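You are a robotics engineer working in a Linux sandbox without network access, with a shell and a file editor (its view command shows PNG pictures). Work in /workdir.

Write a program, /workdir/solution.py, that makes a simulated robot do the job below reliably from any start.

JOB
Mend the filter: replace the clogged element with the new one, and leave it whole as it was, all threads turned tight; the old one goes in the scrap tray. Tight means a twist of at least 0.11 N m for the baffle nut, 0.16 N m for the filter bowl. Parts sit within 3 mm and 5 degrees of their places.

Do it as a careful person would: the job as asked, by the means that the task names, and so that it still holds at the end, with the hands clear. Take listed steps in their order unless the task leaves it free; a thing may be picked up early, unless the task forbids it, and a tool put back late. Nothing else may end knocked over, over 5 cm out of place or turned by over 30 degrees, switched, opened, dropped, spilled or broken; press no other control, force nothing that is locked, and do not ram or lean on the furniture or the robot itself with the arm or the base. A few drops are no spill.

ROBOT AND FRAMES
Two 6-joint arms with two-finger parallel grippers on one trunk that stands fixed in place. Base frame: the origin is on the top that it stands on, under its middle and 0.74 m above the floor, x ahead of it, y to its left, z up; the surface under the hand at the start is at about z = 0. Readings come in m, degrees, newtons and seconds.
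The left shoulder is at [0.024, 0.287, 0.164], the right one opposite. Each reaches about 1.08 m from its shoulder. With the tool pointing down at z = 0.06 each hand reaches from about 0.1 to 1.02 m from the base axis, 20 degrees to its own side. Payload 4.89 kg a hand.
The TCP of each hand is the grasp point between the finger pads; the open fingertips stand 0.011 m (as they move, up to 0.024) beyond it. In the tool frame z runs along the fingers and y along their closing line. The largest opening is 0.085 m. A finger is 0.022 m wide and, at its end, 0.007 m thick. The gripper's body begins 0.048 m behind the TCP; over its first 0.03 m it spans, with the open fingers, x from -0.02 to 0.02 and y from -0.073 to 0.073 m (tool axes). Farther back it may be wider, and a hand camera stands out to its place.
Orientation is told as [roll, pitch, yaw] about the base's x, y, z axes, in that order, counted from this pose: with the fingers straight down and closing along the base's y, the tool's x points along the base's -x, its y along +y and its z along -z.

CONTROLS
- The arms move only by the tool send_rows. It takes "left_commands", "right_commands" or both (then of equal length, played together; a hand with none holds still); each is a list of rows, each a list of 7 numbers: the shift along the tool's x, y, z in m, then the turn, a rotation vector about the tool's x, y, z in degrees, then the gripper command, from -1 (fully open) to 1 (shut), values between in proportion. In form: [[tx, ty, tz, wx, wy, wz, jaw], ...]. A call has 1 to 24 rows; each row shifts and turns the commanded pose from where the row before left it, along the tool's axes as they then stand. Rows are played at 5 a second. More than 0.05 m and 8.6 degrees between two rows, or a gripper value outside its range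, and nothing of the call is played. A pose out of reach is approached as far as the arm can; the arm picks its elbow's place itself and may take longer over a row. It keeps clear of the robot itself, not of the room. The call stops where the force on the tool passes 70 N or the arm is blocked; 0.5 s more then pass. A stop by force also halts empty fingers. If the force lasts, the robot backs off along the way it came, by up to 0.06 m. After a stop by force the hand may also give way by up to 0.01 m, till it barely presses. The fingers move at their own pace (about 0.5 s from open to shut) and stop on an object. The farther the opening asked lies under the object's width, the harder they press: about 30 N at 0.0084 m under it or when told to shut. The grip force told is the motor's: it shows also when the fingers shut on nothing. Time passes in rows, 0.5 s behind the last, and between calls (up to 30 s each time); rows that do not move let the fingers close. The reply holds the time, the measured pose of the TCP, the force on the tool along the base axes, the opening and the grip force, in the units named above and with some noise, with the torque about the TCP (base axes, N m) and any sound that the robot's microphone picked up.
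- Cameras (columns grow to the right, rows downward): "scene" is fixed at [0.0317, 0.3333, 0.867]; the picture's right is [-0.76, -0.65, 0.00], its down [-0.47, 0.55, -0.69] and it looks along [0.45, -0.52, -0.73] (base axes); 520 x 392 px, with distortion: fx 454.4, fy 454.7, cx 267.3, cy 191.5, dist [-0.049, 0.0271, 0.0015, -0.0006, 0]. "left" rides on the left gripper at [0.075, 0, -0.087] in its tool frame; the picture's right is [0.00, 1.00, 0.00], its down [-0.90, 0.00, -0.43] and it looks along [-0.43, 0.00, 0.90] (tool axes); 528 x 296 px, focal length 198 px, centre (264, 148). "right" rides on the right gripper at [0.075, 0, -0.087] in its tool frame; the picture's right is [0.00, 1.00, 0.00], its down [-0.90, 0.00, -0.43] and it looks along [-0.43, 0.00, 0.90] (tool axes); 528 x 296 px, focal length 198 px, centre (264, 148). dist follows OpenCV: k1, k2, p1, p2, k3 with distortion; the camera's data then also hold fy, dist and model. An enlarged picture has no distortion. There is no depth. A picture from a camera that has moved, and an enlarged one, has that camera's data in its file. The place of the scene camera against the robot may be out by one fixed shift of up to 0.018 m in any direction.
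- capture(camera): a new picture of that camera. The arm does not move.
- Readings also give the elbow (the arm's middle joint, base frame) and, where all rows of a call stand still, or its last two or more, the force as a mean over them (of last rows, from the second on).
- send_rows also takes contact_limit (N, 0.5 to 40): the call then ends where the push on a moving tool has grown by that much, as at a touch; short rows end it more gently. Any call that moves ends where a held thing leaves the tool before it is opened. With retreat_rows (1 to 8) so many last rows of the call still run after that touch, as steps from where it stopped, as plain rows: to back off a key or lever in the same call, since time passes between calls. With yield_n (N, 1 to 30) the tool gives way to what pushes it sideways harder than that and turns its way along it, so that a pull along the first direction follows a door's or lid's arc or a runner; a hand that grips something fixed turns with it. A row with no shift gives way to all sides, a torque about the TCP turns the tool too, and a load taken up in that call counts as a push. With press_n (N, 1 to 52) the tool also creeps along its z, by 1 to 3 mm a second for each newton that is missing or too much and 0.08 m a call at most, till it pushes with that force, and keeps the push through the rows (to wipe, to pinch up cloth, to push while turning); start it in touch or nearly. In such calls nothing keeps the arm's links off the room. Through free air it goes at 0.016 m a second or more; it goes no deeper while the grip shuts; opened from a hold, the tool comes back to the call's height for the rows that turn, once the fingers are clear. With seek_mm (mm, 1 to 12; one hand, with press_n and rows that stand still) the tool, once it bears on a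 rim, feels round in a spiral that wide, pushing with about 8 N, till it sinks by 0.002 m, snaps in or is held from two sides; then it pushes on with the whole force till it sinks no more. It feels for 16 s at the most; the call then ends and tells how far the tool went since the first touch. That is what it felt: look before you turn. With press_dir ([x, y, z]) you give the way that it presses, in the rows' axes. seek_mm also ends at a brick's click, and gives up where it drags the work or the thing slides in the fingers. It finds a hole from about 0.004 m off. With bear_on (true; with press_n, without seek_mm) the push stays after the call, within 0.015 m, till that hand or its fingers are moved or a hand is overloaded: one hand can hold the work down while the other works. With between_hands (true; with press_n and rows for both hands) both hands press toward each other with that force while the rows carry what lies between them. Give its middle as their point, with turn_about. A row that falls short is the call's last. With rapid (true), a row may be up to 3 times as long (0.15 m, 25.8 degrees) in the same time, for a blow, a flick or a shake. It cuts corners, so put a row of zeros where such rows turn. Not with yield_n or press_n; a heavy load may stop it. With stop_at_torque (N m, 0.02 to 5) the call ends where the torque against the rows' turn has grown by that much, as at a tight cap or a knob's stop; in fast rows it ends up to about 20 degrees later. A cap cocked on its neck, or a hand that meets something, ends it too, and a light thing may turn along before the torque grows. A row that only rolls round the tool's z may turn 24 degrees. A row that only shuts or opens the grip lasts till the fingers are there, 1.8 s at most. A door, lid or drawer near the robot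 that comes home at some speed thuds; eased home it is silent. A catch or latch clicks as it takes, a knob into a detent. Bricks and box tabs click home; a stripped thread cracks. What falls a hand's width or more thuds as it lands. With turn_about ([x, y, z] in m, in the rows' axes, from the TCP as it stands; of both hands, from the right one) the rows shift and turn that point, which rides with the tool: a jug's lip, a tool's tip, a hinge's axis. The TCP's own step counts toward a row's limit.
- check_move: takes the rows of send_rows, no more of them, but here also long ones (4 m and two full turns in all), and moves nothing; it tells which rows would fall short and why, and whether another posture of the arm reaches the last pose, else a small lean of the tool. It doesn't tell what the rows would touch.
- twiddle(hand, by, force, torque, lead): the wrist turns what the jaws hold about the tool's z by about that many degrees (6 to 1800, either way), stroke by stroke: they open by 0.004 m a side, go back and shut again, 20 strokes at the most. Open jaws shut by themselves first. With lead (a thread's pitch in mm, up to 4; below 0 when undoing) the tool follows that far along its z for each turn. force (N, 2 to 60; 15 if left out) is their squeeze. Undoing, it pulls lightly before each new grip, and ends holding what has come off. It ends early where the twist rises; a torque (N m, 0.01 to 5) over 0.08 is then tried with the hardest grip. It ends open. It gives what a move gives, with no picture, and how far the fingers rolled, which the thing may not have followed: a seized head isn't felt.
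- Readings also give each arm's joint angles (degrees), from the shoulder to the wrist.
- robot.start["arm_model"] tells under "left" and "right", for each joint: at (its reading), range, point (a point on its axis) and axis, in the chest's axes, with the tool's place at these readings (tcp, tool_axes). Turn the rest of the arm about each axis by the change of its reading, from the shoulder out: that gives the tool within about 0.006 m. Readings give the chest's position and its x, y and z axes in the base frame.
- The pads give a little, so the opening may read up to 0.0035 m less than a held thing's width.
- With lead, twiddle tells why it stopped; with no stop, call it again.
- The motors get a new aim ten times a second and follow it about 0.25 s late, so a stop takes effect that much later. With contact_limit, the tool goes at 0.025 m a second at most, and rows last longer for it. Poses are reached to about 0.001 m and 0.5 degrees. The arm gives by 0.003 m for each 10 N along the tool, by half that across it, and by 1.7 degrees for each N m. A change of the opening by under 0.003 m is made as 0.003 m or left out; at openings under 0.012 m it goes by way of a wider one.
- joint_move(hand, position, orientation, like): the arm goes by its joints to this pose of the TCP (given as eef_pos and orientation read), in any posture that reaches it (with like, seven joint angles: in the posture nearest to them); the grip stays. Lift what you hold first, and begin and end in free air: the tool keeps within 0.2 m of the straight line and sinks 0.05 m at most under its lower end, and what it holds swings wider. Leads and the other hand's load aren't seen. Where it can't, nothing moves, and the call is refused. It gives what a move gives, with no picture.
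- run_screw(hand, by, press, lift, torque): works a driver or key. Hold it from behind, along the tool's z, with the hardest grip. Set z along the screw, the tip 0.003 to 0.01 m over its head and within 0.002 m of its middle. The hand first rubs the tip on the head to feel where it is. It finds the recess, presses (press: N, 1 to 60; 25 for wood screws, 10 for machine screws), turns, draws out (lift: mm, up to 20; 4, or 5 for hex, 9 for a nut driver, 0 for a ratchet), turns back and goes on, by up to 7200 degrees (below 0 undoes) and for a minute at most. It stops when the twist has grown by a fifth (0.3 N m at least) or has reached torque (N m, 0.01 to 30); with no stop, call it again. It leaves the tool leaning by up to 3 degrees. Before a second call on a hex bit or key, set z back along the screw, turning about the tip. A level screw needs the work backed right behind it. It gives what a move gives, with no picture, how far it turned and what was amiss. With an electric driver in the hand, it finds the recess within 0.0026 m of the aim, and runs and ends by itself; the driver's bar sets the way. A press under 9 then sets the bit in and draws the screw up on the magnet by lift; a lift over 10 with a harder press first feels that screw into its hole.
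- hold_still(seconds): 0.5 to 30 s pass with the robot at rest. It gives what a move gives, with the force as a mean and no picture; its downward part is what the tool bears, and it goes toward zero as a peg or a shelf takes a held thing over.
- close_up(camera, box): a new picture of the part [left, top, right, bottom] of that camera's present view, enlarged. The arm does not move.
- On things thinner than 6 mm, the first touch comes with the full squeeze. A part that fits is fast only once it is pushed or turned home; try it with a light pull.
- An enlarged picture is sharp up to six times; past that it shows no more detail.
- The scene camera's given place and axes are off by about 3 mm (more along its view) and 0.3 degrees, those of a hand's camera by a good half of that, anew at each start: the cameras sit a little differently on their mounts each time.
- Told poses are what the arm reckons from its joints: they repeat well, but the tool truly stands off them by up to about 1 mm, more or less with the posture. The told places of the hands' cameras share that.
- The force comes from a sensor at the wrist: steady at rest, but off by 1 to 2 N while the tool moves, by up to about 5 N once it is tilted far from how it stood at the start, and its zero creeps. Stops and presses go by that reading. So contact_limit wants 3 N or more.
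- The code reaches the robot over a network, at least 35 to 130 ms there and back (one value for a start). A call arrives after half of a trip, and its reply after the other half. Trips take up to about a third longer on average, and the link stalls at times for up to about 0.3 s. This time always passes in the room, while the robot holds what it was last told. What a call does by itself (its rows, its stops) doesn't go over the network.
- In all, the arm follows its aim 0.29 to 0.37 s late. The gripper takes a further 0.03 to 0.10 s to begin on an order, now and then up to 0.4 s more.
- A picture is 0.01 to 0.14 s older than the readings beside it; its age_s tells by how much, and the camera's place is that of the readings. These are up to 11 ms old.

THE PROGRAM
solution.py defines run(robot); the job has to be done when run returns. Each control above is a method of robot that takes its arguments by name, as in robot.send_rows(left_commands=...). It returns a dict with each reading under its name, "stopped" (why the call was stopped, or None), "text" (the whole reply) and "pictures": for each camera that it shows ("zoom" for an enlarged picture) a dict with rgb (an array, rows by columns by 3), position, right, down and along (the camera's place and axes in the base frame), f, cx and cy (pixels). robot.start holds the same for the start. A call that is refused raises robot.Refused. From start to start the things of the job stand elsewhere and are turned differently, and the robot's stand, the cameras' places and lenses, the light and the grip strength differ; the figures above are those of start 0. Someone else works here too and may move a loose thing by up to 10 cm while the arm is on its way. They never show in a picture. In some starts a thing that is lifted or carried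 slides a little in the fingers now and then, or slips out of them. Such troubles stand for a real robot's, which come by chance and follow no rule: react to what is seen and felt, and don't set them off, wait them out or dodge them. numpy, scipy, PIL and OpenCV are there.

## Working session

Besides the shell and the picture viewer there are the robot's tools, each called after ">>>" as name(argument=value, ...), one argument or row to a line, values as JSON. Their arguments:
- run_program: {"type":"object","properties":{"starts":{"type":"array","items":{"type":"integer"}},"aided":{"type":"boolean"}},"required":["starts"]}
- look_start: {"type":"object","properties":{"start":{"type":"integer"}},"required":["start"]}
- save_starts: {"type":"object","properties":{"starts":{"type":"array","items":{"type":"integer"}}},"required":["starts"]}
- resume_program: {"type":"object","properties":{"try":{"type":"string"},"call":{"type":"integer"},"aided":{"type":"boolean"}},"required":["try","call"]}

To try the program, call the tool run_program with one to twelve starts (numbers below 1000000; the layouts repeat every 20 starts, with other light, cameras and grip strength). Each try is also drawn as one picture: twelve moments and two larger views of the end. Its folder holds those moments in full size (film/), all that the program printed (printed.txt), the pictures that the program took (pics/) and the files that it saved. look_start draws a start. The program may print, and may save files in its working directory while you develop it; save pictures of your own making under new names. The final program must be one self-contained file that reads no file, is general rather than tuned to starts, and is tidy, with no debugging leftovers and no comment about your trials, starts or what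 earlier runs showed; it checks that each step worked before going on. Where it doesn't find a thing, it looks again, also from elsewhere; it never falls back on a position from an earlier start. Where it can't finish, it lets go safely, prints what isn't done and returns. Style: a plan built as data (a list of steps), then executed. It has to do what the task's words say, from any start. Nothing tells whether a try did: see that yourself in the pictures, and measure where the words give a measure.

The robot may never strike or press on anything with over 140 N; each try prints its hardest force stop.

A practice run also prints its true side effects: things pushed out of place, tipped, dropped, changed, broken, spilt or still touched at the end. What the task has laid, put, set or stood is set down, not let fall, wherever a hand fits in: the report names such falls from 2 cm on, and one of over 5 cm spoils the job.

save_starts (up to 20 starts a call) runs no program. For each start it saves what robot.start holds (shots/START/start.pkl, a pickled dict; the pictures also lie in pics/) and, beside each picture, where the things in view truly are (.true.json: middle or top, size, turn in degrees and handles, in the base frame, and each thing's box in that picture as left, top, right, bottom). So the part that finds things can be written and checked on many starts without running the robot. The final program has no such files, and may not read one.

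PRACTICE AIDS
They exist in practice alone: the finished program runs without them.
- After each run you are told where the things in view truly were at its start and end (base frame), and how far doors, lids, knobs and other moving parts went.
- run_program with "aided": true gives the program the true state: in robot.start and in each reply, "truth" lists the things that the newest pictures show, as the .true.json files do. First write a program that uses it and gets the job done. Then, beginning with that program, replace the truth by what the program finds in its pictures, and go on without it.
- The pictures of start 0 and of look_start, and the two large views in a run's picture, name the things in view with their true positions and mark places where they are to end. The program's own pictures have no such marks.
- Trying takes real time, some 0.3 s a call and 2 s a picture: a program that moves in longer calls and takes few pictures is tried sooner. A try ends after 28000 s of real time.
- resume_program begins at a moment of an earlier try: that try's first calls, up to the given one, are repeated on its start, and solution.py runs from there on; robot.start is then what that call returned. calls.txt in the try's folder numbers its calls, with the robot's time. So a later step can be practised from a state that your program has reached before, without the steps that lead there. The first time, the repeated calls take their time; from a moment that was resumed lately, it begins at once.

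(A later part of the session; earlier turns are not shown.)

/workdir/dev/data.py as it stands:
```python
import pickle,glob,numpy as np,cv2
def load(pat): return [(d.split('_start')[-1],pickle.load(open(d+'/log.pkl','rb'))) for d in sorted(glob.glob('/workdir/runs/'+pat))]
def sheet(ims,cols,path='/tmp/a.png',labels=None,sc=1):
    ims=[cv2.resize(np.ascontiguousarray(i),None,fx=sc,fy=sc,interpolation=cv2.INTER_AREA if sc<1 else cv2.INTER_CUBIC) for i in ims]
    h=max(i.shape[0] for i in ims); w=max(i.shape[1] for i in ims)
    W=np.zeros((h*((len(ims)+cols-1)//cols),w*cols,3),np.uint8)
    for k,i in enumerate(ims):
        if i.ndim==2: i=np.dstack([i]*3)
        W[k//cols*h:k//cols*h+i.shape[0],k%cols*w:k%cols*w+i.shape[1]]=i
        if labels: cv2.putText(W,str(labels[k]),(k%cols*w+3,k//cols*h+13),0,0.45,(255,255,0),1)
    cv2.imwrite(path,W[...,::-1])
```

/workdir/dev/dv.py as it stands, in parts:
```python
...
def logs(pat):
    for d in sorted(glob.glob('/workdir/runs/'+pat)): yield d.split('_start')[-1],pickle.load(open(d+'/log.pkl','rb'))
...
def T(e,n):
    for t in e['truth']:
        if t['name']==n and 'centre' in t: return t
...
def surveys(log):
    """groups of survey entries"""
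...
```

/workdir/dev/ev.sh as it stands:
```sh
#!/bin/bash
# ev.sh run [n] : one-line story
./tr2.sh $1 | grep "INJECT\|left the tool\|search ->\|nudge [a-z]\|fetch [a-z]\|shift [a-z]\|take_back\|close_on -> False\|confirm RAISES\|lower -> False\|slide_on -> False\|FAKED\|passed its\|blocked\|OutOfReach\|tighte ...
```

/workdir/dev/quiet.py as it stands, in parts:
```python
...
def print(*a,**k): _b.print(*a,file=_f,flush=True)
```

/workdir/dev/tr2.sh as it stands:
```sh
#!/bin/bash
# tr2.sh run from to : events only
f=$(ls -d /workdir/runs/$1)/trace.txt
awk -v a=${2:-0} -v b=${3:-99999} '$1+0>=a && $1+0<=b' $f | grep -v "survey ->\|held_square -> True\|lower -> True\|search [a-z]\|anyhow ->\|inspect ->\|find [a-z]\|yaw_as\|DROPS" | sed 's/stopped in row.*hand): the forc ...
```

```bash
cd /workdir/dev; sed -n 341,660p p_job.py; cat trace.py drops2.py
```

```text
        if not self.hand.feel(pose[2], 6):
            self.hand.move(pose + [*0.03 * direction(90, pose[5]), 0, 0, 0], step=0.002, contact_limit=8)
        self.hand.move(at_height(pose, self.hand.aim[2]), above, step=0.01)

    def close_on(self, part):
        """Go down round the part and shut the fingers. Tells whether they hold it, and it alone."""
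        pose, opening = self.approach(self.grips(part), part, lambda grip: self.over(part, grip))
        self.hand.open_to(opening)
        for looks in range(5):
            before = part.middle
            if not self.in_place(part):
                self.confirm(part)
            pose[:2] += (part.middle - before)[:2]
            self.hand.centre(raised(pose, self.over(part, pose)))
            if looks and apart(part.middle, before) < 0.001:
                break
        else:
            return False
        if self.hand.feel(pose[2], 6):
            return False
        self.hand.centre(pose)
        self.hand.shut()
        return self.hand.holding and self.hand.opening < opening - SLACK + 0.001

    def pick_up(self, part):
        """Take the part and lift it free. If that fails twice where it lies, shift it."""
        if self.held:
            return
        balked = sum(apart(place, part.middle) < 0.01 for place in self.balks)
        self.balks.append(part.middle)
        if balked % 3 == 2 and not self.on_stud(part):
            self.nudge(part)
            raise Astray
        if not self.close_on(part):
            self.draw_back(part)
            raise Astray
        self.held, part.tight, part.set_down, tool = part, False, False, axes_of(self.hand.pose)
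        self.load = ((part.middle - self.hand.pose[:3]) @ tool * [1, 0, 1], part.axis @ tool)
        if part.pitch and self.on_stud(part):
            self.unscrew(part)
        elif self.hand.feel(self.hand.aim[2] + 0.015, 35 if part.snaps else 15):
            self.check_hold()
            self.draw_back(part)
            raise Astray
        part.middle, self.balks = None, []

    def unscrew(self, part):
        """Turn the held part off its thread, until it follows a light pull."""
        to_go = 360 * part.turns + 45
        for _ in range(8):
            start = pose_of(at_height(self.filter.middle, self.hand.pose[2]), self.hand.pose[5])
            if not self.hand.feel(start[2] + 0.006, 8):
                return self.check_hold()
            self.check_hold()
            self.hand.move(start, step=0.003)
            rolled, _ = self.hand.twiddle(-np.clip(to_go, 240, 1800), force=30, lead=-1000 * part.pitch)
            to_go -= rolled
            if not self.hand.holding:
                self.hand.centre(pose_of(at_height(self.filter.middle, self.hand.pose[2]), self.hand.pose[5]))
                self.hand.shut()
        raise Trouble(f"the {part.name} doesn't come off")

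    # ---- putting a part down

    def draw_back(self, part):
        """Open the hand and draw it up off the part."""
        self.held = None
        self.hand.open_to(max(part.opening, self.hand.opening + SLACK * self.hand.holding))
        self.hand.move(raised(self.hand.aim, max(self.over(part, self.hand.aim), 0.02)), step=0.015)

    def set_downs(self, spots, floor):
        """(cost, pose, opening) of the ways to put the held part on the (cost, spot) options, as upright as the
        hand can. Where that isn't upright, there has to be room for the leaning grip that comes next."""
        middle, axis = self.load
        axis = -axis if self.held.reversible and axis[2] > 0 else axis
        askew = np.degrees(np.arctan2(axis[0], -axis[2])) * (abs(axis[1]) < 0.7)
        rest = next(rest for rest in self.held.rests + (180,) if abs(askew) - rest < MOST_LEAN + 25)
        lean = np.clip(askew - np.sign(askew) * rest, -MOST_LEAN, MOST_LEAN) * (abs(askew) > 5)
        costs, poses, regrips = [], [], []
        for yaw in span(180, 30):
            pose = pose_of((0, 0, 0), yaw, lean)
            lowest = placed(self.fingers(self.hand.opening), pose)[:, 2].min()
            x, y, _ = axes_of(pose) @ axis
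            for cost, spot in spots:
                costs.append(cost + 0.002 * abs(yaw))
                poses.append(pose_of(at_height(spot - self.carried(pose)[0], floor - lowest), yaw, lean))
                regrips.append(pose_of(at_height(spot, 0.03), np.degrees(np.arctan2(y, x)), MOST_LEAN))
        if rest > 0 or abs(axis[1]) > 0.7:
            costs = costs + 0.5 * self.table.crowding(self.obstacles(self.held), self.hand.body(np.array(regrips)))
        return [(cost, pose, self.hand.opening + SLACK) for cost, pose in zip(costs, poses)]

    def lower(self, pose, leeway=0.015):
        """Lower the held part till it bears, and leave it there. Tells whether it came down where it should."""
        part, clear = self.held, self.hand.aim
        touched = self.hand.feel(pose[2] - leeway, 4)
        self.check_hold()
        if not touched or self.hand.pose[2] > pose[2] + leeway:
            self.hand.move(clear, step=0.012)
            self.check_hold()
            return False
        middle, axis = self.carried(self.hand.pose)
        if abs(axis[2]) > 0.87:
            floor = TRAY_FLOOR * (self.inside_tray(middle) > 0)
            middle, axis = at_height(middle, floor + part.shape.height / 2), UP * np.sign(axis[2])
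        part.settle(middle, axis)
        part.set_down = True
        self.draw_back(part)
        self.confirm(part)
        return True

    def free_spots(self):
        """(cost, spot) of the roomiest places in easy reach, near the filter but away from tall things."""
        heights, cells = self.obstacles(self.held), self.table.cells
        room, off = self.table.room(heights > 0), apart(cells, self.filter.middle)
        cost = (60 * np.maximum(self.held.shape.radius + 0.042 - room, 0) + 15 * np.maximum(0.15 - self.table.room(heights > 0.2), 0) + 1.5 * (off + apart(cells, self.hand.aim))
                + 30 * np.maximum(0.35 - np.minimum(*(apart(cells, shoulder) for shoulder in SHOULDERS.values())), 0))
        cost[(room < self.held.shape.radius + 0.01) | (off < 0.11) | (np.abs(cells[..., 1]) > 0.28)] = np.inf
        spots = []
        while len(spots) < 6 and np.isfinite(cost.min()):
            spots.append((cost.min(), cells[np.unravel_index(cost.argmin(), cost.shape)]))
            cost[apart(cells, spots[-1][1]) < 0.04] = np.inf
        if not spots:
            raise Trouble(f"there is no room for the {self.held.name}")
        return spots

    def park(self):
        """Stand the held part on a free spot of the table."""
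        for leeway in (0.015, 0.015, 0.05):
            self.measure_load()
            pose, _ = self.approach(self.set_downs(self.free_spots(), 0.0), self.held, lambda _: leeway + 0.015)
            if self.lower(pose, leeway):
                return
            self.table.heights[apart(self.table.cells, pose) < 0.02] = TRAY_RIM

    def slide_on(self, part):
        """Lower the held part over the stud till it bears. Tells whether it got as far as it should."""
        above = self.hand.aim
        bears = part.seat + part.pitch * part.turns + self.load[0][2] + part.shape.height / 2
        for depth in (0.008, -0.006):
            self.hand.centre(at_height(above, self.hand.aim[2]))
            touched = self.hand.feel(bears + depth, 4)
            if touched and self.hand.holding and self.hand.pose[2] > bears + 0.004 and not part.pitch:
                self.hand.stay(4, press_n=5, seek_mm=2)
                self.hand.aim = self.hand.pose
                touched = self.hand.feel(bears + depth, 4)
            self.check_hold()
            if touched:
                break
        if touched and abs(self.hand.pose[2] - bears) < 0.004 and (not part.pitch or self.held_square()):
            return True
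        self.hand.move(above, step=0.006)
        self.check_hold()
        return False

    def tighten(self, part):
        """Turn the part down its thread. Tells whether the twist was reached, and not before the thread's end."""
        turned_by, full = 0, 360 * part.turns
        for _ in range(8):
            rolled, stop = self.hand.twiddle(np.clip(full + 540 - turned_by, 90, 1800), force=15,
                                             lead=1000 * part.pitch, torque=part.torque)
            turned_by += rolled
            if "torque asked for" in stop or turned_by > full + 500:
                break
        return "torque asked for" in stop and turned_by > full - 240

    def snap_home(self, part):
        """Push the guard's rim down with a fingertip on each side of the bowl, and listen for the snap."""
        width = 2 * BOWL.radius + 0.002
        rim = pose_of(at_height(self.filter.middle, part.top + fingertip(width)), self.hand.aim[5])
        self.hand.open_to(width)
        self.hand.centre(raised(rim, 0.015))
        self.hand.move(raised(rim, -0.008), step=0.002, contact_limit=25)
        self.hand.move(raised(rim, 0.001), step=0.005)
        self.draw_back(part)
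        part.tight = self.hand.sounds.rfind("snap") > self.hand.sounds.rfind("pop")
        return part.tight

    def take_back(self, part):
        """The guard's ends look alike. If it doesn't snap home it is upside down, and is set aside as such."""
        self.pick_up(part)
        self.load = (self.load[0], -self.load[1])
        self.park()

    def yaw_as_it_was(self, part):
        """The yaw of the hand at which the held part looks as it did at the start."""
        if not part.snaps:
            return 0.0
        middle, _ = self.carried(self.hand.pose)
        heading = window_heading([self.hand.look(middle, 0.04)], middle)
        return (self.hand.pose[5] + self.windows - heading + 30) % 60 - 30

    # ---- the steps

    def look_round(self, part):
        self.rest(self.idle_hand)
        for turn in (0, 45, -45):
            views = self.survey(turn)
            if self.filter.middle is None:
                self.find_filter(views)
            if self.filter.middle is not None and self.tray is not None:
                return self.search(part, views)
        raise Trouble("the filter or the scrap tray is nowhere to be seen")

    def take_off(self, part):
        self.pick_up(part)
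        self.park()

    def scrap(self, part):
        self.pick_up(part)
        self.measure_load()
        if abs(self.load[1][2]) < 0.9:
            return self.park()
        middle = at_height(self.tray.mean(axis=0), 0.0)
        spots = [(20 * apart(spot, middle), spot) for spot in middle + grid(span(0.03, 0.015), span(0.03, 0.015), [0])
                 if self.inside_tray(spot) > 0.03]
        pose, _ = self.approach(self.set_downs(spots, TRAY_FLOOR), part, lambda _: 0.045)
        view = self.hand.look()
        floor = at_height(pose, TRAY_FLOOR)[:3] + [0.028 * direction(90, heading) for heading in range(0, 360, 10)]
        red = sample(view.mask(RED), view.project(floor[view.shows(floor, behind_too=True)]))
        if red.sum() < 0.6 * len(red) or not self.lower(pose):
            self.park()
            self.survey()

    def put_on(self, part):
        self.pick_up(part)
        if not self.held_square():
            return self.park()
        stack = self.obstacles(part)[apart(self.table.cells, self.filter.middle) < 0.02].max()
        yaw = self.yaw_as_it_was(part)
        offset = self.carried(pose_of((0, 0, 0), yaw))[0]
        above = at_height(self.filter.middle - offset * (not part.pitch), stack + 0.018 + part.shape.height / 2 - offset[2])
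        if not self.travel(pose_of(above, yaw)):
            raise Trouble("the filter is out of reach")
        if not (self.held_square() and self.slide_on(part)):
            return self.park()
        part.tight = self.tighten(part) if part.pitch else True
        part.settle(at_height(self.filter.middle, part.seat + part.shape.height / 2), UP)
        self.draw_back(part)
        if part.snaps and not any(self.snap_home(part) for _ in range(2)):
            return self.take_back(part)
        self.confirm(part)

    def change_hands(self):
        self.rest(self.hand)
        self.hand, self.idle_hand = self.idle_hand, self.hand

    def shift(self, part):
        """Put a part down somewhere else."""
        part.set_down = False
        self.carry_out(Job.take_off, Job.shifted, part)

    def fetch(self, part):
        """Have the left hand bring back a part that lies beyond the right one's reach."""
        self.change_hands()
        part.middle = None
        self.shift(part)
        self.change_hands()

    def carry_out(self, action, goal, part):
        """Work at a step until its goal holds, finding the part anew whenever it has gone astray."""
        self.false_leads, self.balks, self.goes = [], [], []
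        for _ in range(24):
            try:
                if part.middle is None and not self.held and self.filter.middle is not None:
                    self.find(part)
                if not self.held and goal(self, part):
                    return
                action(self, part)
            except Astray:
                part.middle = None
            except OutOfReach:
                if self.held or self.hand.side == "left":
                    raise
                self.fetch(part)
        raise Trouble(f"it keeps going wrong with the {part.name}")

    def clear_away(self):
        """Put down whatever is still held, and raise the hand."""
        try:
            if self.held:
                self.park()
        except (Trouble, Astray, self.hand.robot.Refused):
            pass
        if self.hand.holding:
            self.hand.feel(0.0, 4)
        self.hand.open_to(min(self.hand.opening + 0.02, WIDEST))
        self.hand.move(at_height(self.hand.aim, max(self.hand.aim[2], 0.3)))


PLAN = [
    ("find the filter, the scrap tray and the new element", Job.look_round, Job.located, "new element"),
    ("lift the guard off", Job.take_off, Job.set_aside, "guard"),
    ("unscrew the bowl", Job.take_off, Job.set_aside, "bowl"),
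    ("unscrew the baffle nut", Job.take_off, Job.set_aside, "nut"),
    ("put the clogged element in the scrap tray", Job.scrap, Job.scrapped, "old element"),
    ("fit the new element", Job.put_on, Job.fitted, "new element"),
    ("screw the baffle nut on tight", Job.put_on, Job.fitted, "nut"),
    ("screw the bowl on tight", Job.put_on, Job.fitted, "bowl"),
    ("put the guard back", Job.put_on, Job.fitted, "guard"),
]


def run(robot):
    job, steps = Job(robot), list(PLAN)
    try:
        while steps:
            _, action, goal, name = steps[0]
            job.carry_out(action, goal, job.parts[name])
            steps.pop(0)
        print("The filter is mended.")
    except (Trouble, robot.Refused) as reason:
        print(f"Stopped: {reason}. Not done: {'; '.join(step[0] for step in steps)}.")
    finally:
        job.clear_away()


# ======== practice wrapper
import pickle as _pk, sys as _sys, builtins as _b, traceback as _tb, time as _time
np.set_printoptions(legacy="1.25", suppress=True, linewidth=200, precision=4)
_f=open('trace.txt','w'); _log=[]; _known={}; _S=dict(t=0,depth=0,job=None)
_NM={'bowl':'filter bowl','nut':'baffle nut','new element':'new element','old element':'clogged element','guard':'bowl guard','filter':'filter bowl'}
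def _p(*a): _b.print(f"{_S['t']:6.1f} "+' '*_S['depth'],*a,file=_f,flush=True)
class _Robot:
    def __init__(s,r): s.r=r; s.start=r.start; s.Refused=r.Refused; s.rng=np.random.default_rng(int(abs(r.start['right_eef_pos'][0]*1e4+r.start['pictures']['right']['rgb'].sum()))+SEED); s.plan=_drops(s.rng); s.n={}; _p('DROPS',s.plan)
    def __getattr__(s,n):
        def call(**k):
            job=_S['job']
            if n=='send_rows' and job and job.held and 'right_commands' in k and 'contact_limit' not in k and job.hand.holding and 'press_n' not in k:
                rows=k['right_commands']; key=(job.held.name,_S['step'])
                if key in s.plan and job.held.middle is None:
                    for i,row in enumerate(rows):
                        s.plan[key]-=np.linalg.norm(row[:3])
                        if s.plan[key]<0:
                            del s.plan[key]
                            r=s.r.send_rows(right_commands=rows[:i]+[rows[i][:6]+[float(1-2*(job.hand.opening+0.012)/0.085)],[0,0,0,0,0,0,float(1-2*(job.hand.opening+0.012)/0.085)],[0,0,0,0,0,0,float(1-2*(job.hand.opening+0.012)/0.085)],[0,0,0,0,0,0,1],[0,0,0,0,0,0,1]])
                            # a force-free resync of the commanded pose is not needed: the error is under a millimetre
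                            r['stopped']='INJECTED: the held thing left the tool'; _p('INJECT',key,r['right_eef_pos'],r['right_opening']); return r
            r=getattr(s.r,n)(**k)
            _S['t']=r.get('t',_S['t'])
            for t in r.get('truth',[]):
                if 'centre' in t: _known[t['name']]=dict(t,at=_S['t'])
            _S['truth']=r.get('truth',[])
            if n=='close_up': _S['pic']=r['pictures']['zoom']
            if n=='twiddle': _p('twiddle',k['by'],r.get('fingers rolled'),r['stopped'],r['right_eef_pos'],r['right_orientation'],r['right_opening'])
            elif r.get('stopped') or 'out of reach' in r.get('text','') and n!='check_move': _p('STOP',n,(r['stopped'] or 'short')[:90],r['right_eef_pos'],r['right_force'])
            if 'press_n' in k: _p('PRESS',[l for l in r['text'].split('\n') if not l.startswith(('left_','chest','right_elbow','right_joint'))])
            if n=='check_move' and 'every row' not in r['text']: _S['nr']=_S.get('nr',0)+1; _S['nr']%10==1 and _p('noreach#',_S['nr'],r['text'][:150].replace('\n',' '))
            for l in r.get('text','').split('\n'):
                if 'sound' in l or 'heard' in l: _p('SOUND',l)
            return r
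        return call
def _fmt(x):
    if isinstance(x,Part): return x.name
    if isinstance(x,np.ndarray): return str(x.round(4)) if x.size<=6 else f'<{x.shape}>'
    if isinstance(x,(float,np.floating)): return f'{x:.3f}'
    if isinstance(x,tuple): return '('+' '.join(map(_fmt,x))+')'
    if isinstance(x,(list,)) : return f'<{len(x)}>'
    if callable(x) or hasattr(x,'__next__'): return getattr(x,'__name__','')
    return str(x)
def _err(name,m,a):
    t=_known.get(_NM[name])
    if t is None or m is None: return ''
    return f"err {((m-t['centre'])*1000).round(1)} tilt {tilt_of(a):.0f}/{t['tilt']}"+(' (old)' if t['at']<_S['t']-3 else '')
def _wrap(name,enter):
    fn=getattr(Job,name)
    def w(self,*a,**k):
        _S['job']=self
        if name=='carry_out': _S['step']=a[0].__name__
        if enter: _p(name,*map(_fmt,a)); _S['depth']+=1
        try: r=fn(self,*a,**k)
        except Exception as e:
            _p(name,'RAISES',type(e).__name__,e); raise
        finally: _S['depth']-=enter
        x=''
        if name in('confirm','search'): x=f'{_fmt(a[0].middle)} '+_err(a[0].name,a[0].middle,a[0].axis)+f" q {_S.get('q',0):.2f}"
        if name in('inspect','anyhow'): x=_err(a[0].name,r[0],r[1])
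        if name=='measure_load': x=f'{(self.load[0]*1000).round(1)} {self.load[1].round(2)} '+_err(self.held.name,*self.carried(self.hand.pose))+f" q {_S.get('q',0):.2f}"
        if name=='find_filter': x=f'{self.filter.middle} '+_err('filter',self.filter.middle,UP)+f' cam {(self.hand.camera.error*1000).round(1)} windows {self.windows:.1f}'
        if name=='survey': x=f'tray {None if self.tray is None else self.tray.mean(0)} {_known.get("scrap tray",{}).get("centre")}'
        if name=='snap_home': x=f'tight {a[0].tight}'
        if r is not None or x: _p(name,'->',_fmt(r) if r is not None else '',x)
        return r
    w.__name__=name; setattr(Job,name,w)
for _n in 'shift take_back fetch nudge carry_out find search pick_up park unscrew slide_on'.split(): _wrap(_n,1)
for _n in 'close_on survey find_filter inspect anyhow confirm measure_load held_square approach lower tighten snap_home yaw_as_it_was'.split(): _wrap(_n,0)
_match=match
def match(*a,**k):
    r=_match(*a,**k); _S['q']=r[2]; return r
_look=Hand.look
def _look2(self,*a,**k):
    v=_look(self,*a,**k); fr=_sys._getframe(1); names=[]
    while fr and len(names)<6: names.append(fr.f_code.co_name); fr=fr.f_back
    tag=next((n for n in names if n in('survey','inspect','confirm','measure_load','find_filter','scrap')),'?'); job=_S['job']
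    _log.append(dict(tag=tag,t=_S['t'],zoom=_S['pic'],p=self.pose[:3],a=self.pose[3:],opening=self.opening,truth=_S['truth'],args=a,step=_S['step'],cam=(self.camera.place,self.camera.axes,self.camera.table_hue),load=job.load,held=job.held and job.held.name,parts={n:(p.middle,p.axis) for n,p in job.parts.items()},F=job.filter.middle))
    return v
Hand.look=_look2
_run=run
def run(robot):
    t0=_time.process_time()
    try: _run(_Robot(robot))
    except Exception: _p(_tb.format_exc()); raise
    finally:
        _p('END cpu',round(_time.process_time()-t0),'pics',len(_log)); _pk.dump(_log,open('log.pkl','wb'))
        _S['job'] and _pk.dump(dict(h=_S['job'].table.heights,tray=_S['job'].tray),open('table.pkl','wb'))
SEED=2
_X={}
def _drops(rng):
    keys=[('guard','take_off'),('bowl','take_off'),('nut','take_off'),('old element','scrap'),('new element','put_on'),('nut','put_on'),('bowl','put_on'),('guard','put_on')]
    _X['far']=['guard','bowl','nut','new element',None,None,None,None][rng.integers(8)]; _X['tray']=rng.uniform()<0.3; _X['h']=rng.uniform(0,360); _p('EXTRA',_X)
    return {keys[k]:float(rng.uniform(0.03,0.25)) for k in rng.choice(8,3,replace=False)}
_co=Job.close_on
def _co2(self,part):
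    if part.name==_X['far'] and _S['step']=='put_on': _X['far']=None; raise OutOfReach('faked')
    return _co(self,part)
Job.close_on=_co2
_ml=Job.measure_load
def _ml2(self):
    if _X['tray'] and self.held.name=='old element': _X['tray']=False; self.tray=self.tray+0.07*direction(90,_X['h'])[:2]; _p('FAKED tray move')
    return _ml(self)
Job.measure_load=_ml2
```

```bash
cd /workdir/dev; ls ../runs | tail -15; for s in 94 95 97 98 99 102 104 105; do echo "== $s"; ./ev.sh 030_start$s 40; done
```

```text
029_start91
029_start92
029_start93
030_start100
030_start101
030_start102
030_start103
030_start104
030_start105
030_start94
030_start95
030_start96
030_start97
030_start98
030_start99
== 94
487 INJold element, scrap) [0.209, 0.015, 0.111] 0|533 [0.223 -0.098 0.015] 89/90|647 SLIP the commanded pose is now th [0.319, 0.18|690 [0.310 0.164 0.017] 0/180|784 INJnew element, put_on) [0.245, -0.107, 0.110]|835 [0.239 -0.117 0.018] 0/0|860 SLIP the commanded pose is now th [0.256, -0.0|908 [0.244 -0.108 0.017] 0/0|1171 INJbowl, put_on) [0.314, -0.089, 0.144] 0.0|1223 [0.318 -0.105 0.044] 0/0|
== 95
115 INJguard, take_off) [0.426, -0.093, 0.147] 0.0|164 [0.432 -0.104 0.028] 0/0|381 [0.349 -0.042 0.044] 0/0|714 pick_up RAISES OutOfReach faked|714 fetch nut|719 shift nut|768 [0.273 -0.011 0.007] 0/0|1046 INJbowl, put_on) [0.348, -0.096, 0.170] 0.0|1096 [0.388 0.168 0.024] 89/90|
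== 97
98 INJguard, take_off) [0.247, -0.100, 0.191] 0.0|151 [0.248 -0.1 0.065] 0/0|844 INJbowl, put_on) [0.141, -0.011, 0.103] 0.009|897 [0.153 -0.011 0.044] 0/0|1072 INJguard, put_on) [0.182, -0.033, 0.143] 0.0|1123 [0.183 0.051 0.028] 90/90|1240 take_back guard|
== 98
100 INJguard, take_off) [0.180, -0.054, 0.133] 0.0|149 [0.180 -0.057 0.029] 0/0|623 pick_up RAISES OutOfReach faked|623 fetch nut|628 shift nut|675 [0.377 0.215 0.007] 0/0|941 INJbowl, put_on) [0.278, -0.033, 0.170] 0.0|991 [0.225 0.011 0.027] 96/97|1195 INJguard, put_on) [0.207, -0.021, 0.117] 0.0|1243 [0.199 -0.030 0.029] 0/0|
== 99
106 INJguard, take_off) [0.348, 0.000, 0.145] 0.01|158 [0.348 0.000 0.065] 0/0|608 FAKED tray move|769 pick_up RAISES OutOfReach faked|769 fetch nut|774 shift nut|823 [0.406 0.278 0.010] 0/0|
== 102
256 INJbowl, take_off) [0.328, -0.097, 0.127] 0.0|374 SLIP [0.203, -0.089, 0.106] [-0.2, 0.0, 0.4]|420 [0.208 -0.082 0.044] 0/0|673 cf!|723 [0.327 -0.068 0.018] 0/0|789 INJnew element, put_on) [0.305, -0.077, 0.105]|840 [0.288 -0.073 0.015] 90/90|896 x|951 [0.331 -0.109 0.013] 89/90|1053 [0.399 0.215 0.015] 90/90|1174 INJnut, put_on) [0.210, 0.076, 0.099] 0.0|1226 [0.195 0.082 0.008] 0/0|
== 104
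260 INJbowl, take_off) [0.238, -0.000, 0.160] 0.0|308 [0.159 0.254 0.025] 90/90|308 approach RAISES OutOfReach the hand cant get t|308 close_on RAISES OutOfReach the hand cant get t|308 pick_up RAISES OutOfReach the hand cant get th|308 fetch bowl|327 shift bowl|374 [0.158 0.255 0.025] 90/90|690 INJold element, scrap) [0.294, 0.034, 0.119] 0|738 [0.300 0.030 0.017] 0/0|809 INJnew element, put_on) [0.287, -0.156, 0.071]|863 [0.285 -0.159 0.018] 0/0|
== 105
646 INJnew element, put_on) [0.318, -0.100, 0.135]|699 [0.319 -0.236 0.028] 0/0|760 cf!|812 [0.272 -0.077 0.018] 0/0|1200 pick_up RAISES OutOfReach faked|1200 fetch guard|1204 shift guard|1251 [0.313 0.138 0.027] 0/0|
```

```bash
cd /workdir/dev; W=170 ./tr2.sh 030_start96 | tail -45
```

```text
 656.8 pick_up old element
 656.8 noreach# 1 right hand would fall short: row 12, 13 (row 12: joint 3 at its end (1 is at the shoulder); short by 0.001 m and 5.0 degrees; another posture of the a
 656.8 noreach# 11 right hand would fall short: row 10, 11, 12, 13, 14 (row 10: joint 6 at its end (1 is at the shoulder); short by 0.02 m and 10.0 degrees; another post
 668.6 approach -> ([0.3383 0.2024 0.029 0. 30. -119.9201] 0.044) 
 670.7 confirm -> [0.3408 0.2074 0.0133] err [-0.2 -0.6 -1.7] tilt 90/90 q 0.80
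 673.8 confirm -> [0.3411 0.2074 0.0133] err [0.1 -0.6 -1.7] tilt 90/90 q 0.79
 684.5 close_on -> True 
 687.3 measure_load -> True [-3. 0. 18.] [0.87 0. 0.49] err [0.1 -0.5 -1.6] tilt 90/90 q 0.69
 687.3 park
 688.5 measure_load -> True [-3. -0. 18.] [0.87 0. 0.49] err [0.1 -0.5 -1.6] tilt 90/90 q 0.71
 695.1 approach -> ([0.34 0.2248 0.0303 0. -45. -90.] 0.044) 
 698.1 STOP send_rows touch [0.3391, 0.2237, 0.0311] [-2.4, 0.0, -0.7]
 701.9 confirm -> [0.3394 0.2185 0.018] err [-0.6 -0.5 -0.] tilt 0/180 q 0.86
 701.9 pick_up old element
 701.9 noreach# 21 right hand would fall short: row 1 (row 1: joint 3 at its end (1 is at the shoulder); short by 0.011 m and 0.0 degrees; another posture of the arm rea
 701.9 noreach# 31 right hand would fall short: row 1 (row 1: joint 3 at its end (1 is at the shoulder); short by 0.011 m and 0.0 degrees; another posture of the arm rea
 701.9 noreach# 41 right hand would fall short: row 1 (row 1: joint 3 at its end (1 is at the shoulder); short by 0.011 m and 0.0 degrees; another posture of the arm rea
 701.9 noreach# 51 right hand would fall short: row 1 (row 1: joint 3 at its end (1 is at the shoulder); short by 0.011 m and 0.0 degrees; another posture of the arm rea
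 701.9 noreach# 61 right hand would fall short: row 1 (row 1: joint 3 at its end (1 is at the shoulder); short by 0.011 m and 0.0 degrees; another posture of the arm rea
 701.9 noreach# 71 right hand would fall short: row 1 (row 1: joint 3 at its end (1 is at the shoulder); short by 0.011 m and 0.0 degrees; another posture of the arm rea
 701.9 noreach# 81 right hand would fall short: row 1 (row 1: joint 3 at its end (1 is at the shoulder); short by 0.011 m and 0.0 degrees; another posture of the arm rea
 701.9 noreach# 91 right hand would fall short: row 1 (row 1: joint 3 at its end (1 is at the shoulder); short by 0.011 m and 0.0 degrees; another posture of the arm rea
 701.9 noreach# 101 right hand would fall short: row 1 (row 1: joint 3 at its end (1 is at the shoulder); short by 0.011 m and 0.0 degrees; another posture of the arm rea
 701.9 noreach# 111 right hand would fall short: row 1, 7, 8, 9, 10, 11, 12 (row 1: joint 3 at its end (1 is at the shoulder); short by 0.011 m and 0.0 degrees; another p
 701.9 noreach# 121 right hand would fall short: row 1 (row 1: joint 3 at its end (1 is at the shoulder); short by 0.011 m and 0.0 degrees; another posture of the arm rea
 701.9 noreach# 131 right hand would fall short: row 1 (row 1: joint 3 at its end (1 is at the shoulder); short by 0.011 m and 0.0 degrees; another posture of the arm rea
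 701.9 noreach# 141 right hand would fall short: row 1 (row 1: joint 3 at its end (1 is at the shoulder); short by 0.011 m and 0.0 degrees; another posture of the arm rea
 701.9 noreach# 151 right hand would fall short: row 1 (row 1: joint 3 at its end (1 is at the shoulder); short by 0.011 m and 0.0 degrees; another posture of the arm rea
 701.9 noreach# 161 right hand would fall short: row 1 (row 1: joint 3 at its end (1 is at the shoulder); short by 0.011 m and 0.0 degrees; another posture of the arm rea
 701.9 noreach# 171 right hand would fall short: row 1 (row 1: joint 3 at its end (1 is at the shoulder); short by 0.011 m and 0.0 degrees; another posture of the arm rea
 701.9 approach RAISES OutOfReach the hand can't get there with the old element
 701.9 close_on RAISES OutOfReach the hand can't get there with the old element
 701.9 pick_up RAISES OutOfReach the hand can't get there with the old element
 701.9 fetch old element
 719.8 STOP send_rows short [0.3392, 0.2227, 0.1859] [-2.1, -0.4, -2.0]
 719.8 shift old element
 719.8 carry_out take_off shifted old element
 721.1 noreach# 181 left hand would fall short: row 3, 4, 5, 6, 7, 8, 9, 10, 11, 12, 13 (row 3: the arm would meet the other arm; short by 0.026 m and 0.0 degrees; no cle
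 721.1 survey RAISES Trouble the table can't be looked over
 721.1 find RAISES Trouble the table can't be looked over
 721.1 carry_out RAISES Trouble the table can't be looked over
 721.1 shift RAISES Trouble the table can't be looked over
 721.1 fetch RAISES Trouble the table can't be looked over
 721.1 carry_out RAISES Trouble the table can't be looked over
 723.6 END cpu 32 pics 48
```

```bash
cd /workdir/dev; W=170 ./tr2.sh 030_start103 | tail -70 | grep -v noreach | cut -c1-150; cat ../runs/030_start103/printed.txt | tail -5
```

```text
2233.3 pick_up RAISES Astray 
2291.7 search -> [0.5358 0.047 0.046] err [208.8 66. 28.] tilt 90/0 (old) q 0.72
2291.7 pick_up new element
2299.2 approach -> ([0.5353 0.0503 0.0614 0. -15. -81.9718] 0.044) 
2301.1 confirm RAISES Astray 
2301.1 close_on RAISES Astray 
2301.1 pick_up RAISES Astray 
2373.9 search -> None q 0.00
2435.1 search -> [0.3382 -0.3391 0.0146] err [11.2 -320.1 -3.4] tilt 79/0 (old) q 0.53
2435.1 pick_up new element
2447.5 approach -> ([0.3486 -0.3391 0.0286 0. -15. -179.7873] 0.044) 
2449.4 confirm RAISES Astray 
2449.4 close_on RAISES Astray 
2449.4 pick_up RAISES Astray 
2513.2 search -> [0.536 0.0468 0.0462] err [209. 65.8 28.2] tilt 90/0 (old) q 0.71
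2513.2 pick_up new element
2519.1 approach -> ([0.536 0.0468 0.0597 0. 0. 7.8464] 0.050) 
2521.2 confirm RAISES Astray 
2521.2 close_on RAISES Astray 
2521.2 pick_up RAISES Astray 
2595.1 search -> [0.5651 -0.0375 0.0435] err [238.1 -18.5 25.5] tilt 86/0 (old) q 0.63
2595.1 pick_up new element
2603.9 approach -> ([0.5653 -0.044 0.0582 0. -30. 92.0666] 0.044) 
2605.8 confirm RAISES Astray 
2605.8 close_on RAISES Astray 
2605.8 pick_up RAISES Astray 
2682.3 search -> [0.5709 -0.041 0.03] err [243.9 -22. 12.] tilt 54/0 (old) q 0.63
2682.3 pick_up new element
2689.0 approach -> ([0.5573 -0.0432 0.0385 0. -30. 8.9849] 0.044) 
2690.9 confirm RAISES Astray 
2690.9 close_on RAISES Astray 
2690.9 pick_up RAISES Astray 
2760.8 search -> [0.5185 0.2113 0.0296] err [191.5 230.3 11.6] tilt 58/0 (old) q 0.51
2760.8 pick_up new element
2769.0 approach -> ([0.5019 0.2085 0.037 0. -45. 9.5498] 0.044) 
2770.9 confirm RAISES Astray 
2770.9 close_on RAISES Astray 
2770.9 pick_up RAISES Astray 
2830.3 search -> [0.5219 0.2123 0.0228] err [194.9 231.3 4.8] tilt 58/0 (old) q 0.56
2830.3 pick_up new element
2838.4 approach -> ([0.5189 0.2119 0.0358 0. -45. 9.1682] 0.044) 
2840.3 confirm RAISES Astray 
2840.3 close_on RAISES Astray 
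2840.3 pick_up RAISES Astray 
2908.1 search -> None q 0.13
2984.4 search -> [0.3382 -0.3391 0.0142] err [11.2 -320.1 -3.8] tilt 79/0 (old) q 0.22
2984.4 pick_up new element
2998.9 approach -> ([0.3416 -0.3391 0.0268 0. -15. -180.0362] 0.044) 
3000.8 confirm RAISES Astray 
3000.8 close_on RAISES Astray 
3000.8 pick_up RAISES Astray 
3067.2 search -> [0.5508 -0.2057 0.015] err [223.8 -186.7 -3.] tilt 89/0 (old) q 0.57
3067.2 pick_up new element
3067.2 nudge new element
3075.7 approach -> ([0.532 -0.1732 0.0296 0. 0. -60.] 0.000) 
3087.1 pick_up RAISES Astray 
3164.6 search -> None q 0.00
3240.7 search -> [0.5648 -0.2284 0.0203] err [237.8 -209.4 2.3] tilt 90/0 (old) q 0.56
3240.7 pick_up new element
3249.2 STOP send_rows the force on the tool passed its limit at 70 N (the reading [0.572, -0.2238, 0.1043] [-1.5, -4.2, 4.0]
3249.2 approach RAISES Astray 
3249.2 close_on RAISES Astray 
3249.2 pick_up RAISES Astray 
3312.8 search -> [0.3309 -0.3382 0.0333] err [3.9 -319.2 15.3] tilt 65/0 (old) q 0.64
3312.8 pick_up new element
3312.8 nudge new element
3323.1 approach -> ([0.3498 -0.3054 0.0608 0. 0. -120.] 0.000) 
3333.9 pick_up RAISES Astray 
3333.9 carry_out RAISES Trouble it keeps going wrong with the new element
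3336.6 END cpu 499 pics 570
Stopped: it keeps going wrong with the new element. Not done: fit the new element; screw the baffle nut on tight; screw the bowl on tight; put the guard back.
```

```bash
cd /workdir/dev; W=170 ./tr2.sh 030_start100 | tail -20 | cut -c1-150; ls ../runs/030_start100 ../runs/030_start100/film; cat dv.py
```

```text
 703.5 approach RAISES Astray 
 703.5 park RAISES Astray 
 750.6 search -> [0.1911 -0.051 0.029] err [-0.9 -0. -0.] tilt 0/0 q 0.14
 750.6 pick_up guard
 756.4 approach -> ([0.1911 -0.051 0.048 0. 0. 45.] 0.071) 
 758.4 confirm -> [0.1915 -0.0515 0.029] err [-0.5 -0.5 -0.] tilt 0/0 q 0.90
 760.5 confirm -> [0.1914 -0.0513 0.029] err [-0.6 -0.3 -0.] tilt 0/0 q 0.91
 767.6 close_on -> True 
 769.3 park
 770.4 measure_load -> True [-0.2 0.1 19.4] [0. -0. -1.] err [0.2 -0.2 -0.5] tilt 0/0 q 0.88
 776.8 approach -> ([0.1948 -0.0599 0.0484 0. 0. -60.] 0.071) 
 779.9 STOP send_rows touch [0.1944, -0.0597, 0.0481] [-0.6, -0.3, -0.3]
 783.6 confirm -> [0.1945 -0.0597 0.029] err [-0.5 0.3 -0.] tilt 0/0 q 0.89
 807.7 noreach# 1 right hand would fall short: row 11, 12 (row 11: joint 6 at its end (1 is at the shoulder); short by 0.001 m and 7.0 degrees; anothe
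 848.9 search -> None q 0.04
 926.6 search -> None q 0.00
 997.1 search -> None q 0.27
 997.1 find RAISES Trouble the nut is nowhere to be seen
 997.1 carry_out RAISES Trouble the nut is nowhere to be seen
1002.0 END cpu 92 pics 126
../runs/030_start100:
calls.txt
film
film.png
log.pkl
pics
printed.txt
solution.py
table.pkl
trace.txt

../runs/030_start100/film:
00_0s.png
01_23s.png
02_48s.png
03_73s.png
04_96s.png
05_120s.png
06_266s.png
07_473s.png
08_586s.png
09_686s.png
10_843s.png
11_1002s.png
import pickle,glob,sys,time
for _f in ('p_geom.py','p_parts.py','p_view.py','p_table.py'): exec(open('/workdir/dev/'+_f).read())
np.set_printoptions(legacy="1.25", suppress=True, linewidth=200, precision=4)
from data import sheet
def logs(pat):
    for d in sorted(glob.glob('/workdir/runs/'+pat)): yield d.split('_start')[-1],pickle.load(open(d+'/log.pkl','rb'))
def M0():
    c,n=np.cos(np.radians(25.5)),np.sin(np.radians(25.5))
    return Camera(np.array([0.075,0,-0.087]),np.array([[0,1,0],[-c,0,-n],[-n,0,c]]).T)
def V(e,cam,key='zoom'):
    return View(e[key] if key in e else e['pic'],cam,np.r_[e['p'],e['a']],e['opening'])
def hue(cam,views):
    pts=grid(np.arange(0.12,0.35,0.005),np.arange(-0.25,0.25,0.005),[0.0]).reshape(-1,3)
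    cam.table_hue=np.median(np.vstack([sample(v.tones,v.project(pts[v.shows(pts)])) for v in views]),axis=0)[:2]
def T(e,n):
    for t in e['truth']:
        if t['name']==n and 'centre' in t: return t
def over(view,items,sc=2):
    im=cv2.resize(view.rgb.astype(np.uint8),None,fx=sc,fy=sc,interpolation=cv2.INTER_CUBIC)
    for part,m,a in items:
        P,M=view.edge_points(part,m,a)
        for u,v in view.project(P): cv2.circle(im,(int(round(u*sc-.5)),int(round(v*sc-.5))),1,(0,255,0),-1)
    return im
NM={'filter bowl':'bowl','baffle nut':'nut','new element':'new element','clogged element':'old element','bowl guard':'guard'}
PT=make_parts(); FL=Part('filter',FILTER,BLUE,0.036)
def calib(log):
    cam=M0(); vs=[V(e,cam) for e in log[:5]]; hue(cam,vs)
    cv=[V(e_,cam) for e_ in log[5:9]]; K=np.array(T(log[5],'bowl guard')['centre'])
    m=at_height(K,0.0805)
    for reach in (0.006,0.002): m,a,q=fit(FL,m,UP,cv,[.003,.003,0,0,0],reach=reach,camera=cam)
    return cam,m
def ticks(r,s): return np.arange(-r,r+1e-9,s)
def CAM(e):
    c=Camera(e['cam'][0],e['cam'][1]); c.table_hue=e['cam'][2]; return c
def surveys(log):
    """groups of survey entries"""
    out=[];cur=[]
    for e in log:
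        if e['tag']=='survey' and (not cur or e['t']-cur[-1]['t']<15 and len(cur)<7): cur.append(e)
        else:
            if cur: out.append(cur)
            cur=[e] if e['tag']=='survey' else []
    return out+([cur] if cur else [])
def lastcam(log): return CAM(log[-1])
def TT(es,n):
    for e in es:
        if T(e,n): return T(e,n)
```

```bash
cd /workdir/dev; W=170 ./tr2.sh 030_start100 | grep -v noreach | head -70 | tail -45 | cut -c1-150; grep -n "INJECT" -A6 ../runs/030_start103/trace.txt | tail -12 | cut -c1-160
```

```text
 263.2 approach -> ([0.2153 0.0349 0.0541 0. 0. 0.] 0.063) 
 266.3 STOP send_rows touch [0.2151, 0.0347, 0.0542] [0.5, 0.2, 1.1]
 270.2 confirm -> [0.2147 0.0348 0.0445] err [-0.3 -0.2 -0.5] tilt 0/0 q 0.89
 270.2 carry_out take_off set_aside nut
 270.2 pick_up nut
 274.9 approach -> ([0.3479 -0.1 0.1095 0. 0. 0.] 0.048) 
 280.9 close_on -> True 
 280.9 unscrew nut
 282.2 STOP send_rows touch [0.3479, -0.0999, 0.111] [-0.2, 0.9, -0.3]
 346.7 twiddle -1800.0 -900.0 None [0.3482, -0.0998, 0.114] [-0.3, -0.6, 179.4] 0.0357
 349.9 STOP send_rows touch [0.3482, -0.0997, 0.1141] [-0.1, -0.2, -0.5]
 423.7 twiddle -1305.0 -900.0 None [0.347, -0.1002, 0.1174] [-0.6, 0.0, 179.2] 0.0357
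 430.5 STOP send_rows touch [0.3471, -0.0998, 0.1177] [-0.2, -0.3, -0.6]
 473.4 twiddle -405.0 -405.0 it has come off its thread and is still held [0.3482, -0.1002, 0.1238] [0.3, 0.4, 43.9] 0.0239
 474.4 park
 475.6 measure_load -> True [0.3 0.1 22.5] [0. 0. -1.] err [-0.5 -0.1 0.2] tilt 0/0 q 0.65
 476.9 INJECT ('nut', 'take_off') [0.289, -0.1393, 0.1274] 0.0
 476.9 approach RAISES Astray 
 476.9 park RAISES Astray 
 554.3 search -> None q 0.00
 623.5 search -> None q 0.04
 623.5 shift guard
 623.5 carry_out take_off shifted guard
 623.5 pick_up guard
 630.8 approach -> ([0.2039 -0.0991 0.048 0. 0. -15.] 0.071) 
 633.0 confirm RAISES Astray 
 633.0 close_on RAISES Astray 
 633.0 pick_up RAISES Astray 
 679.0 search -> [0.1817 -0.018 0.0291] err [-0.3 0. 0.1] tilt 0/0 q 0.17
 679.0 pick_up guard
 685.2 approach -> ([0.1817 -0.018 0.0481 0. 0. 60.] 0.071) 
 687.2 confirm -> [0.1819 -0.0182 0.0291] err [-0.1 -0.2 0.1] tilt 0/0 q 0.92
 689.3 confirm -> [0.1819 -0.0181 0.0291] err [-0.1 -0.1 0.1] tilt 0/0 q 0.89
 695.9 close_on -> True 
 697.6 park
 698.7 measure_load -> True [0.1 0.1 19.1] [-0. 0. -1.] err [0.3 -0.1 0.2] tilt 0/0 q 0.90
 703.5 STOP send_rows the held thing left the tool; [0.1966, -0.0599, 0.0885] [-0.5, 0.5, -0.7]
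 703.5 approach RAISES Astray 
 703.5 park RAISES Astray 
 750.6 search -> [0.1911 -0.051 0.029] err [-0.9 -0. -0.] tilt 0/0 q 0.14
 750.6 pick_up guard
 756.4 approach -> ([0.1911 -0.051 0.048 0. 0. 45.] 0.071) 
 758.4 confirm -> [0.1915 -0.0515 0.029] err [-0.5 -0.5 -0.] tilt 0/0 q 0.90
 760.5 confirm -> [0.1914 -0.0513 0.029] err [-0.6 -0.3 -0.] tilt 0/0 q 0.91
 767.6 close_on -> True 
86- 647.7    survey -> <7> tray [0.313  0.2085] [0.314, 0.211, 0.015]
87- 647.7    search old element <7>
88- 658.0     inspect -> ([0.3163 0.2565 0.019 ] [-0.9972  0.0746  0.0012] 0.667) 
89- 658.0    search ->  [0.3163 0.2565 0.019 ]  q 0.67
--
158:1015.5   INJECT ('new element', 'put_on') [0.3324, 0.0256, 0.1498] 0.0
159-1015.5   find new element
160-1050.8    survey -> <7> tray [0.3055 0.2135] [0.314, 0.211, 0.015]
161-1050.8    search new element <7>
162-1065.7     anyhow -> ([0.3528 0.0494 0.0612] [ 0.2351 -0.0264 -0.9716] 0.232) err [-16.2  82.4  43.2] tilt 166/0 (old)
163-1065.7     inspect -> ([0.3479 0.0499 0.0614] [-0.  0.  1.] 0.199) err [-21.1  82.9  43.4] tilt 0/0 (old)
164-1078.0     anyhow -> ([ 0.5035 -0.0609  0.0142] [-0.024  -0.9995  0.0212] 0.488) err [134.5 -27.9  -3.8] tilt 89/0 (old)
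```

View /workdir/runs/030_start100/film.png

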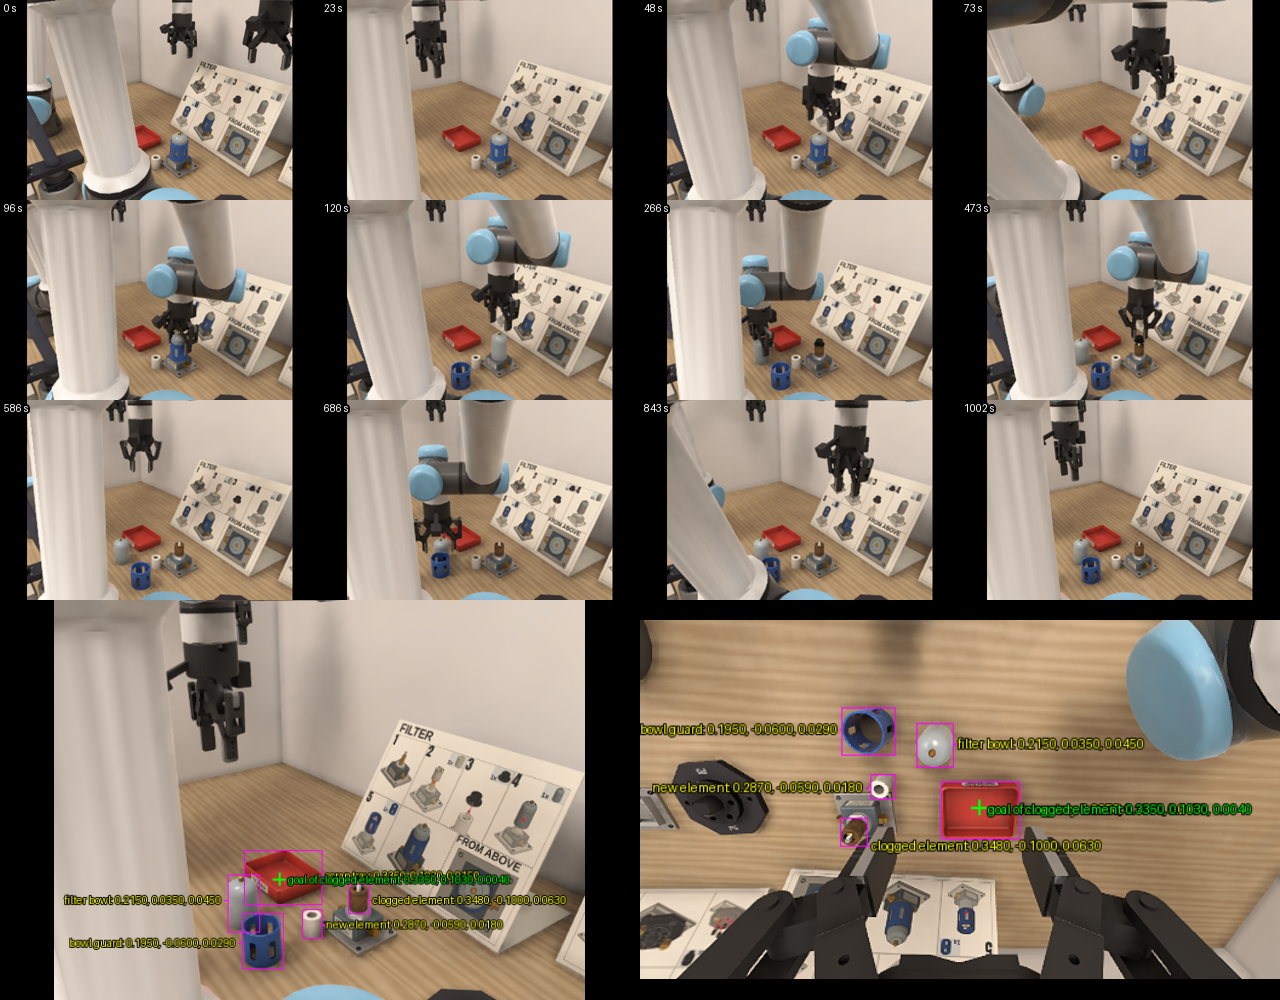

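```bash
cd /workdir/dev; cat > x.py <<'E'
from dv import *
for s,log in logs('030_start100'):
    sv=surveys(log)
    print([ (round(g[0]['t']),len(g)) for g in sv])
    for e in log:
        t=T(e,'baffle nut')
        if t and e['t']>476: print(e['t'],e['tag'],t['centre'],t['tilt'])
    sheet([e['zoom']['rgb'] for e in sv[1]])
for s,log in logs('030_start103'):
    last=None
    for e in log:
        t=T(e,'new element')
        if t and e['t']>1000 and t['centre']!=last: print(e['t'],e['tag'],t['centre'],t['tilt']); last=t['centre']
E
python x.py; cat data.py | grep -A12 "def sheet"
```

```text
[(7, 7), (487, 7), (560, 7), (640, 7), (711, 7), (791, 6), (857, 7), (932, 7)]
498.4 survey [0.008, -0.181, 0.008] 0
508.8 survey [0.008, -0.181, 0.008] 0
571.6 survey [0.008, -0.181, 0.008] 0
582.1 survey [0.008, -0.181, 0.008] 0
651.2 survey [0.008, -0.181, 0.008] 0
722.5 survey [0.008, -0.181, 0.008] 0
797.2 survey [0.008, -0.181, 0.008] 0
807.7 survey [0.008, -0.181, 0.008] 0
810.7 survey [0.008, -0.181, 0.008] 0
869.0 survey [0.008, -0.181, 0.008] 0
879.6 survey [0.008, -0.181, 0.008] 0
943.4 survey [0.008, -0.181, 0.008] 0
953.8 survey [0.008, -0.181, 0.008] 0
def sheet(ims,cols,path='/tmp/a.png',labels=None,sc=1):
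    ims=[cv2.resize(np.ascontiguousarray(i),None,fx=sc,fy=sc,interpolation=cv2.INTER_AREA if sc<1 else cv2.INTER_CUBIC) for i in ims]
    h=max(i.shape[0] for i in ims); w=max(i.shape[1] for i in ims)
    W=np.zeros((h*((len(ims)+cols-1)//cols),w*cols,3),np.uint8)
    for k,i in enumerate(ims):
        if i.ndim==2: i=np.dstack([i]*3)
        W[k//cols*h:k//cols*h+i.shape[0],k%cols*w:k%cols*w+i.shape[1]]=i
        if labels: cv2.putText(W,str(labels[k]),(k%cols*w+3,k//cols*h+13),0,0.45,(255,255,0),1)
    cv2.imwrite(path,W[...,::-1])Traceback (most recent call last):
  File "/workdir/dev/x.py", line 8, in <module>
    sheet([e['zoom']['rgb'] for e in sv[1]])
    ~~~~~^^^^^^^^^^^^^^^^^^^^^^^^^^^^^^^^^^^
TypeError: sheet() missing 1 required positional argument: 'cols'
```

```bash
cd /workdir/dev; cat > x.py <<'E'
from dv import *
ims=[]
for s,log in logs('030_start100'):
    sv=surveys(log)
    ims+=[e['zoom']['rgb'] for e in sv[1] if T(e,'baffle nut')]
for s,log in logs('030_start103'):
    last=None
    for e in log:
        t=T(e,'new element')
        if t and e['t']>1000 and t['centre']!=last: print(e['t'],e['tag'],t['centre'],t['tilt']); last=t['centre']
    sv=[g for g in surveys(log) if g[0]['t']>1015]
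    ims+=[e['zoom']['rgb'] for e in sv[0]]
sheet(ims,3)
E
python x.py
```

```text
1263.5 measure_load [0.327, -0.019, 0.018] 0
```

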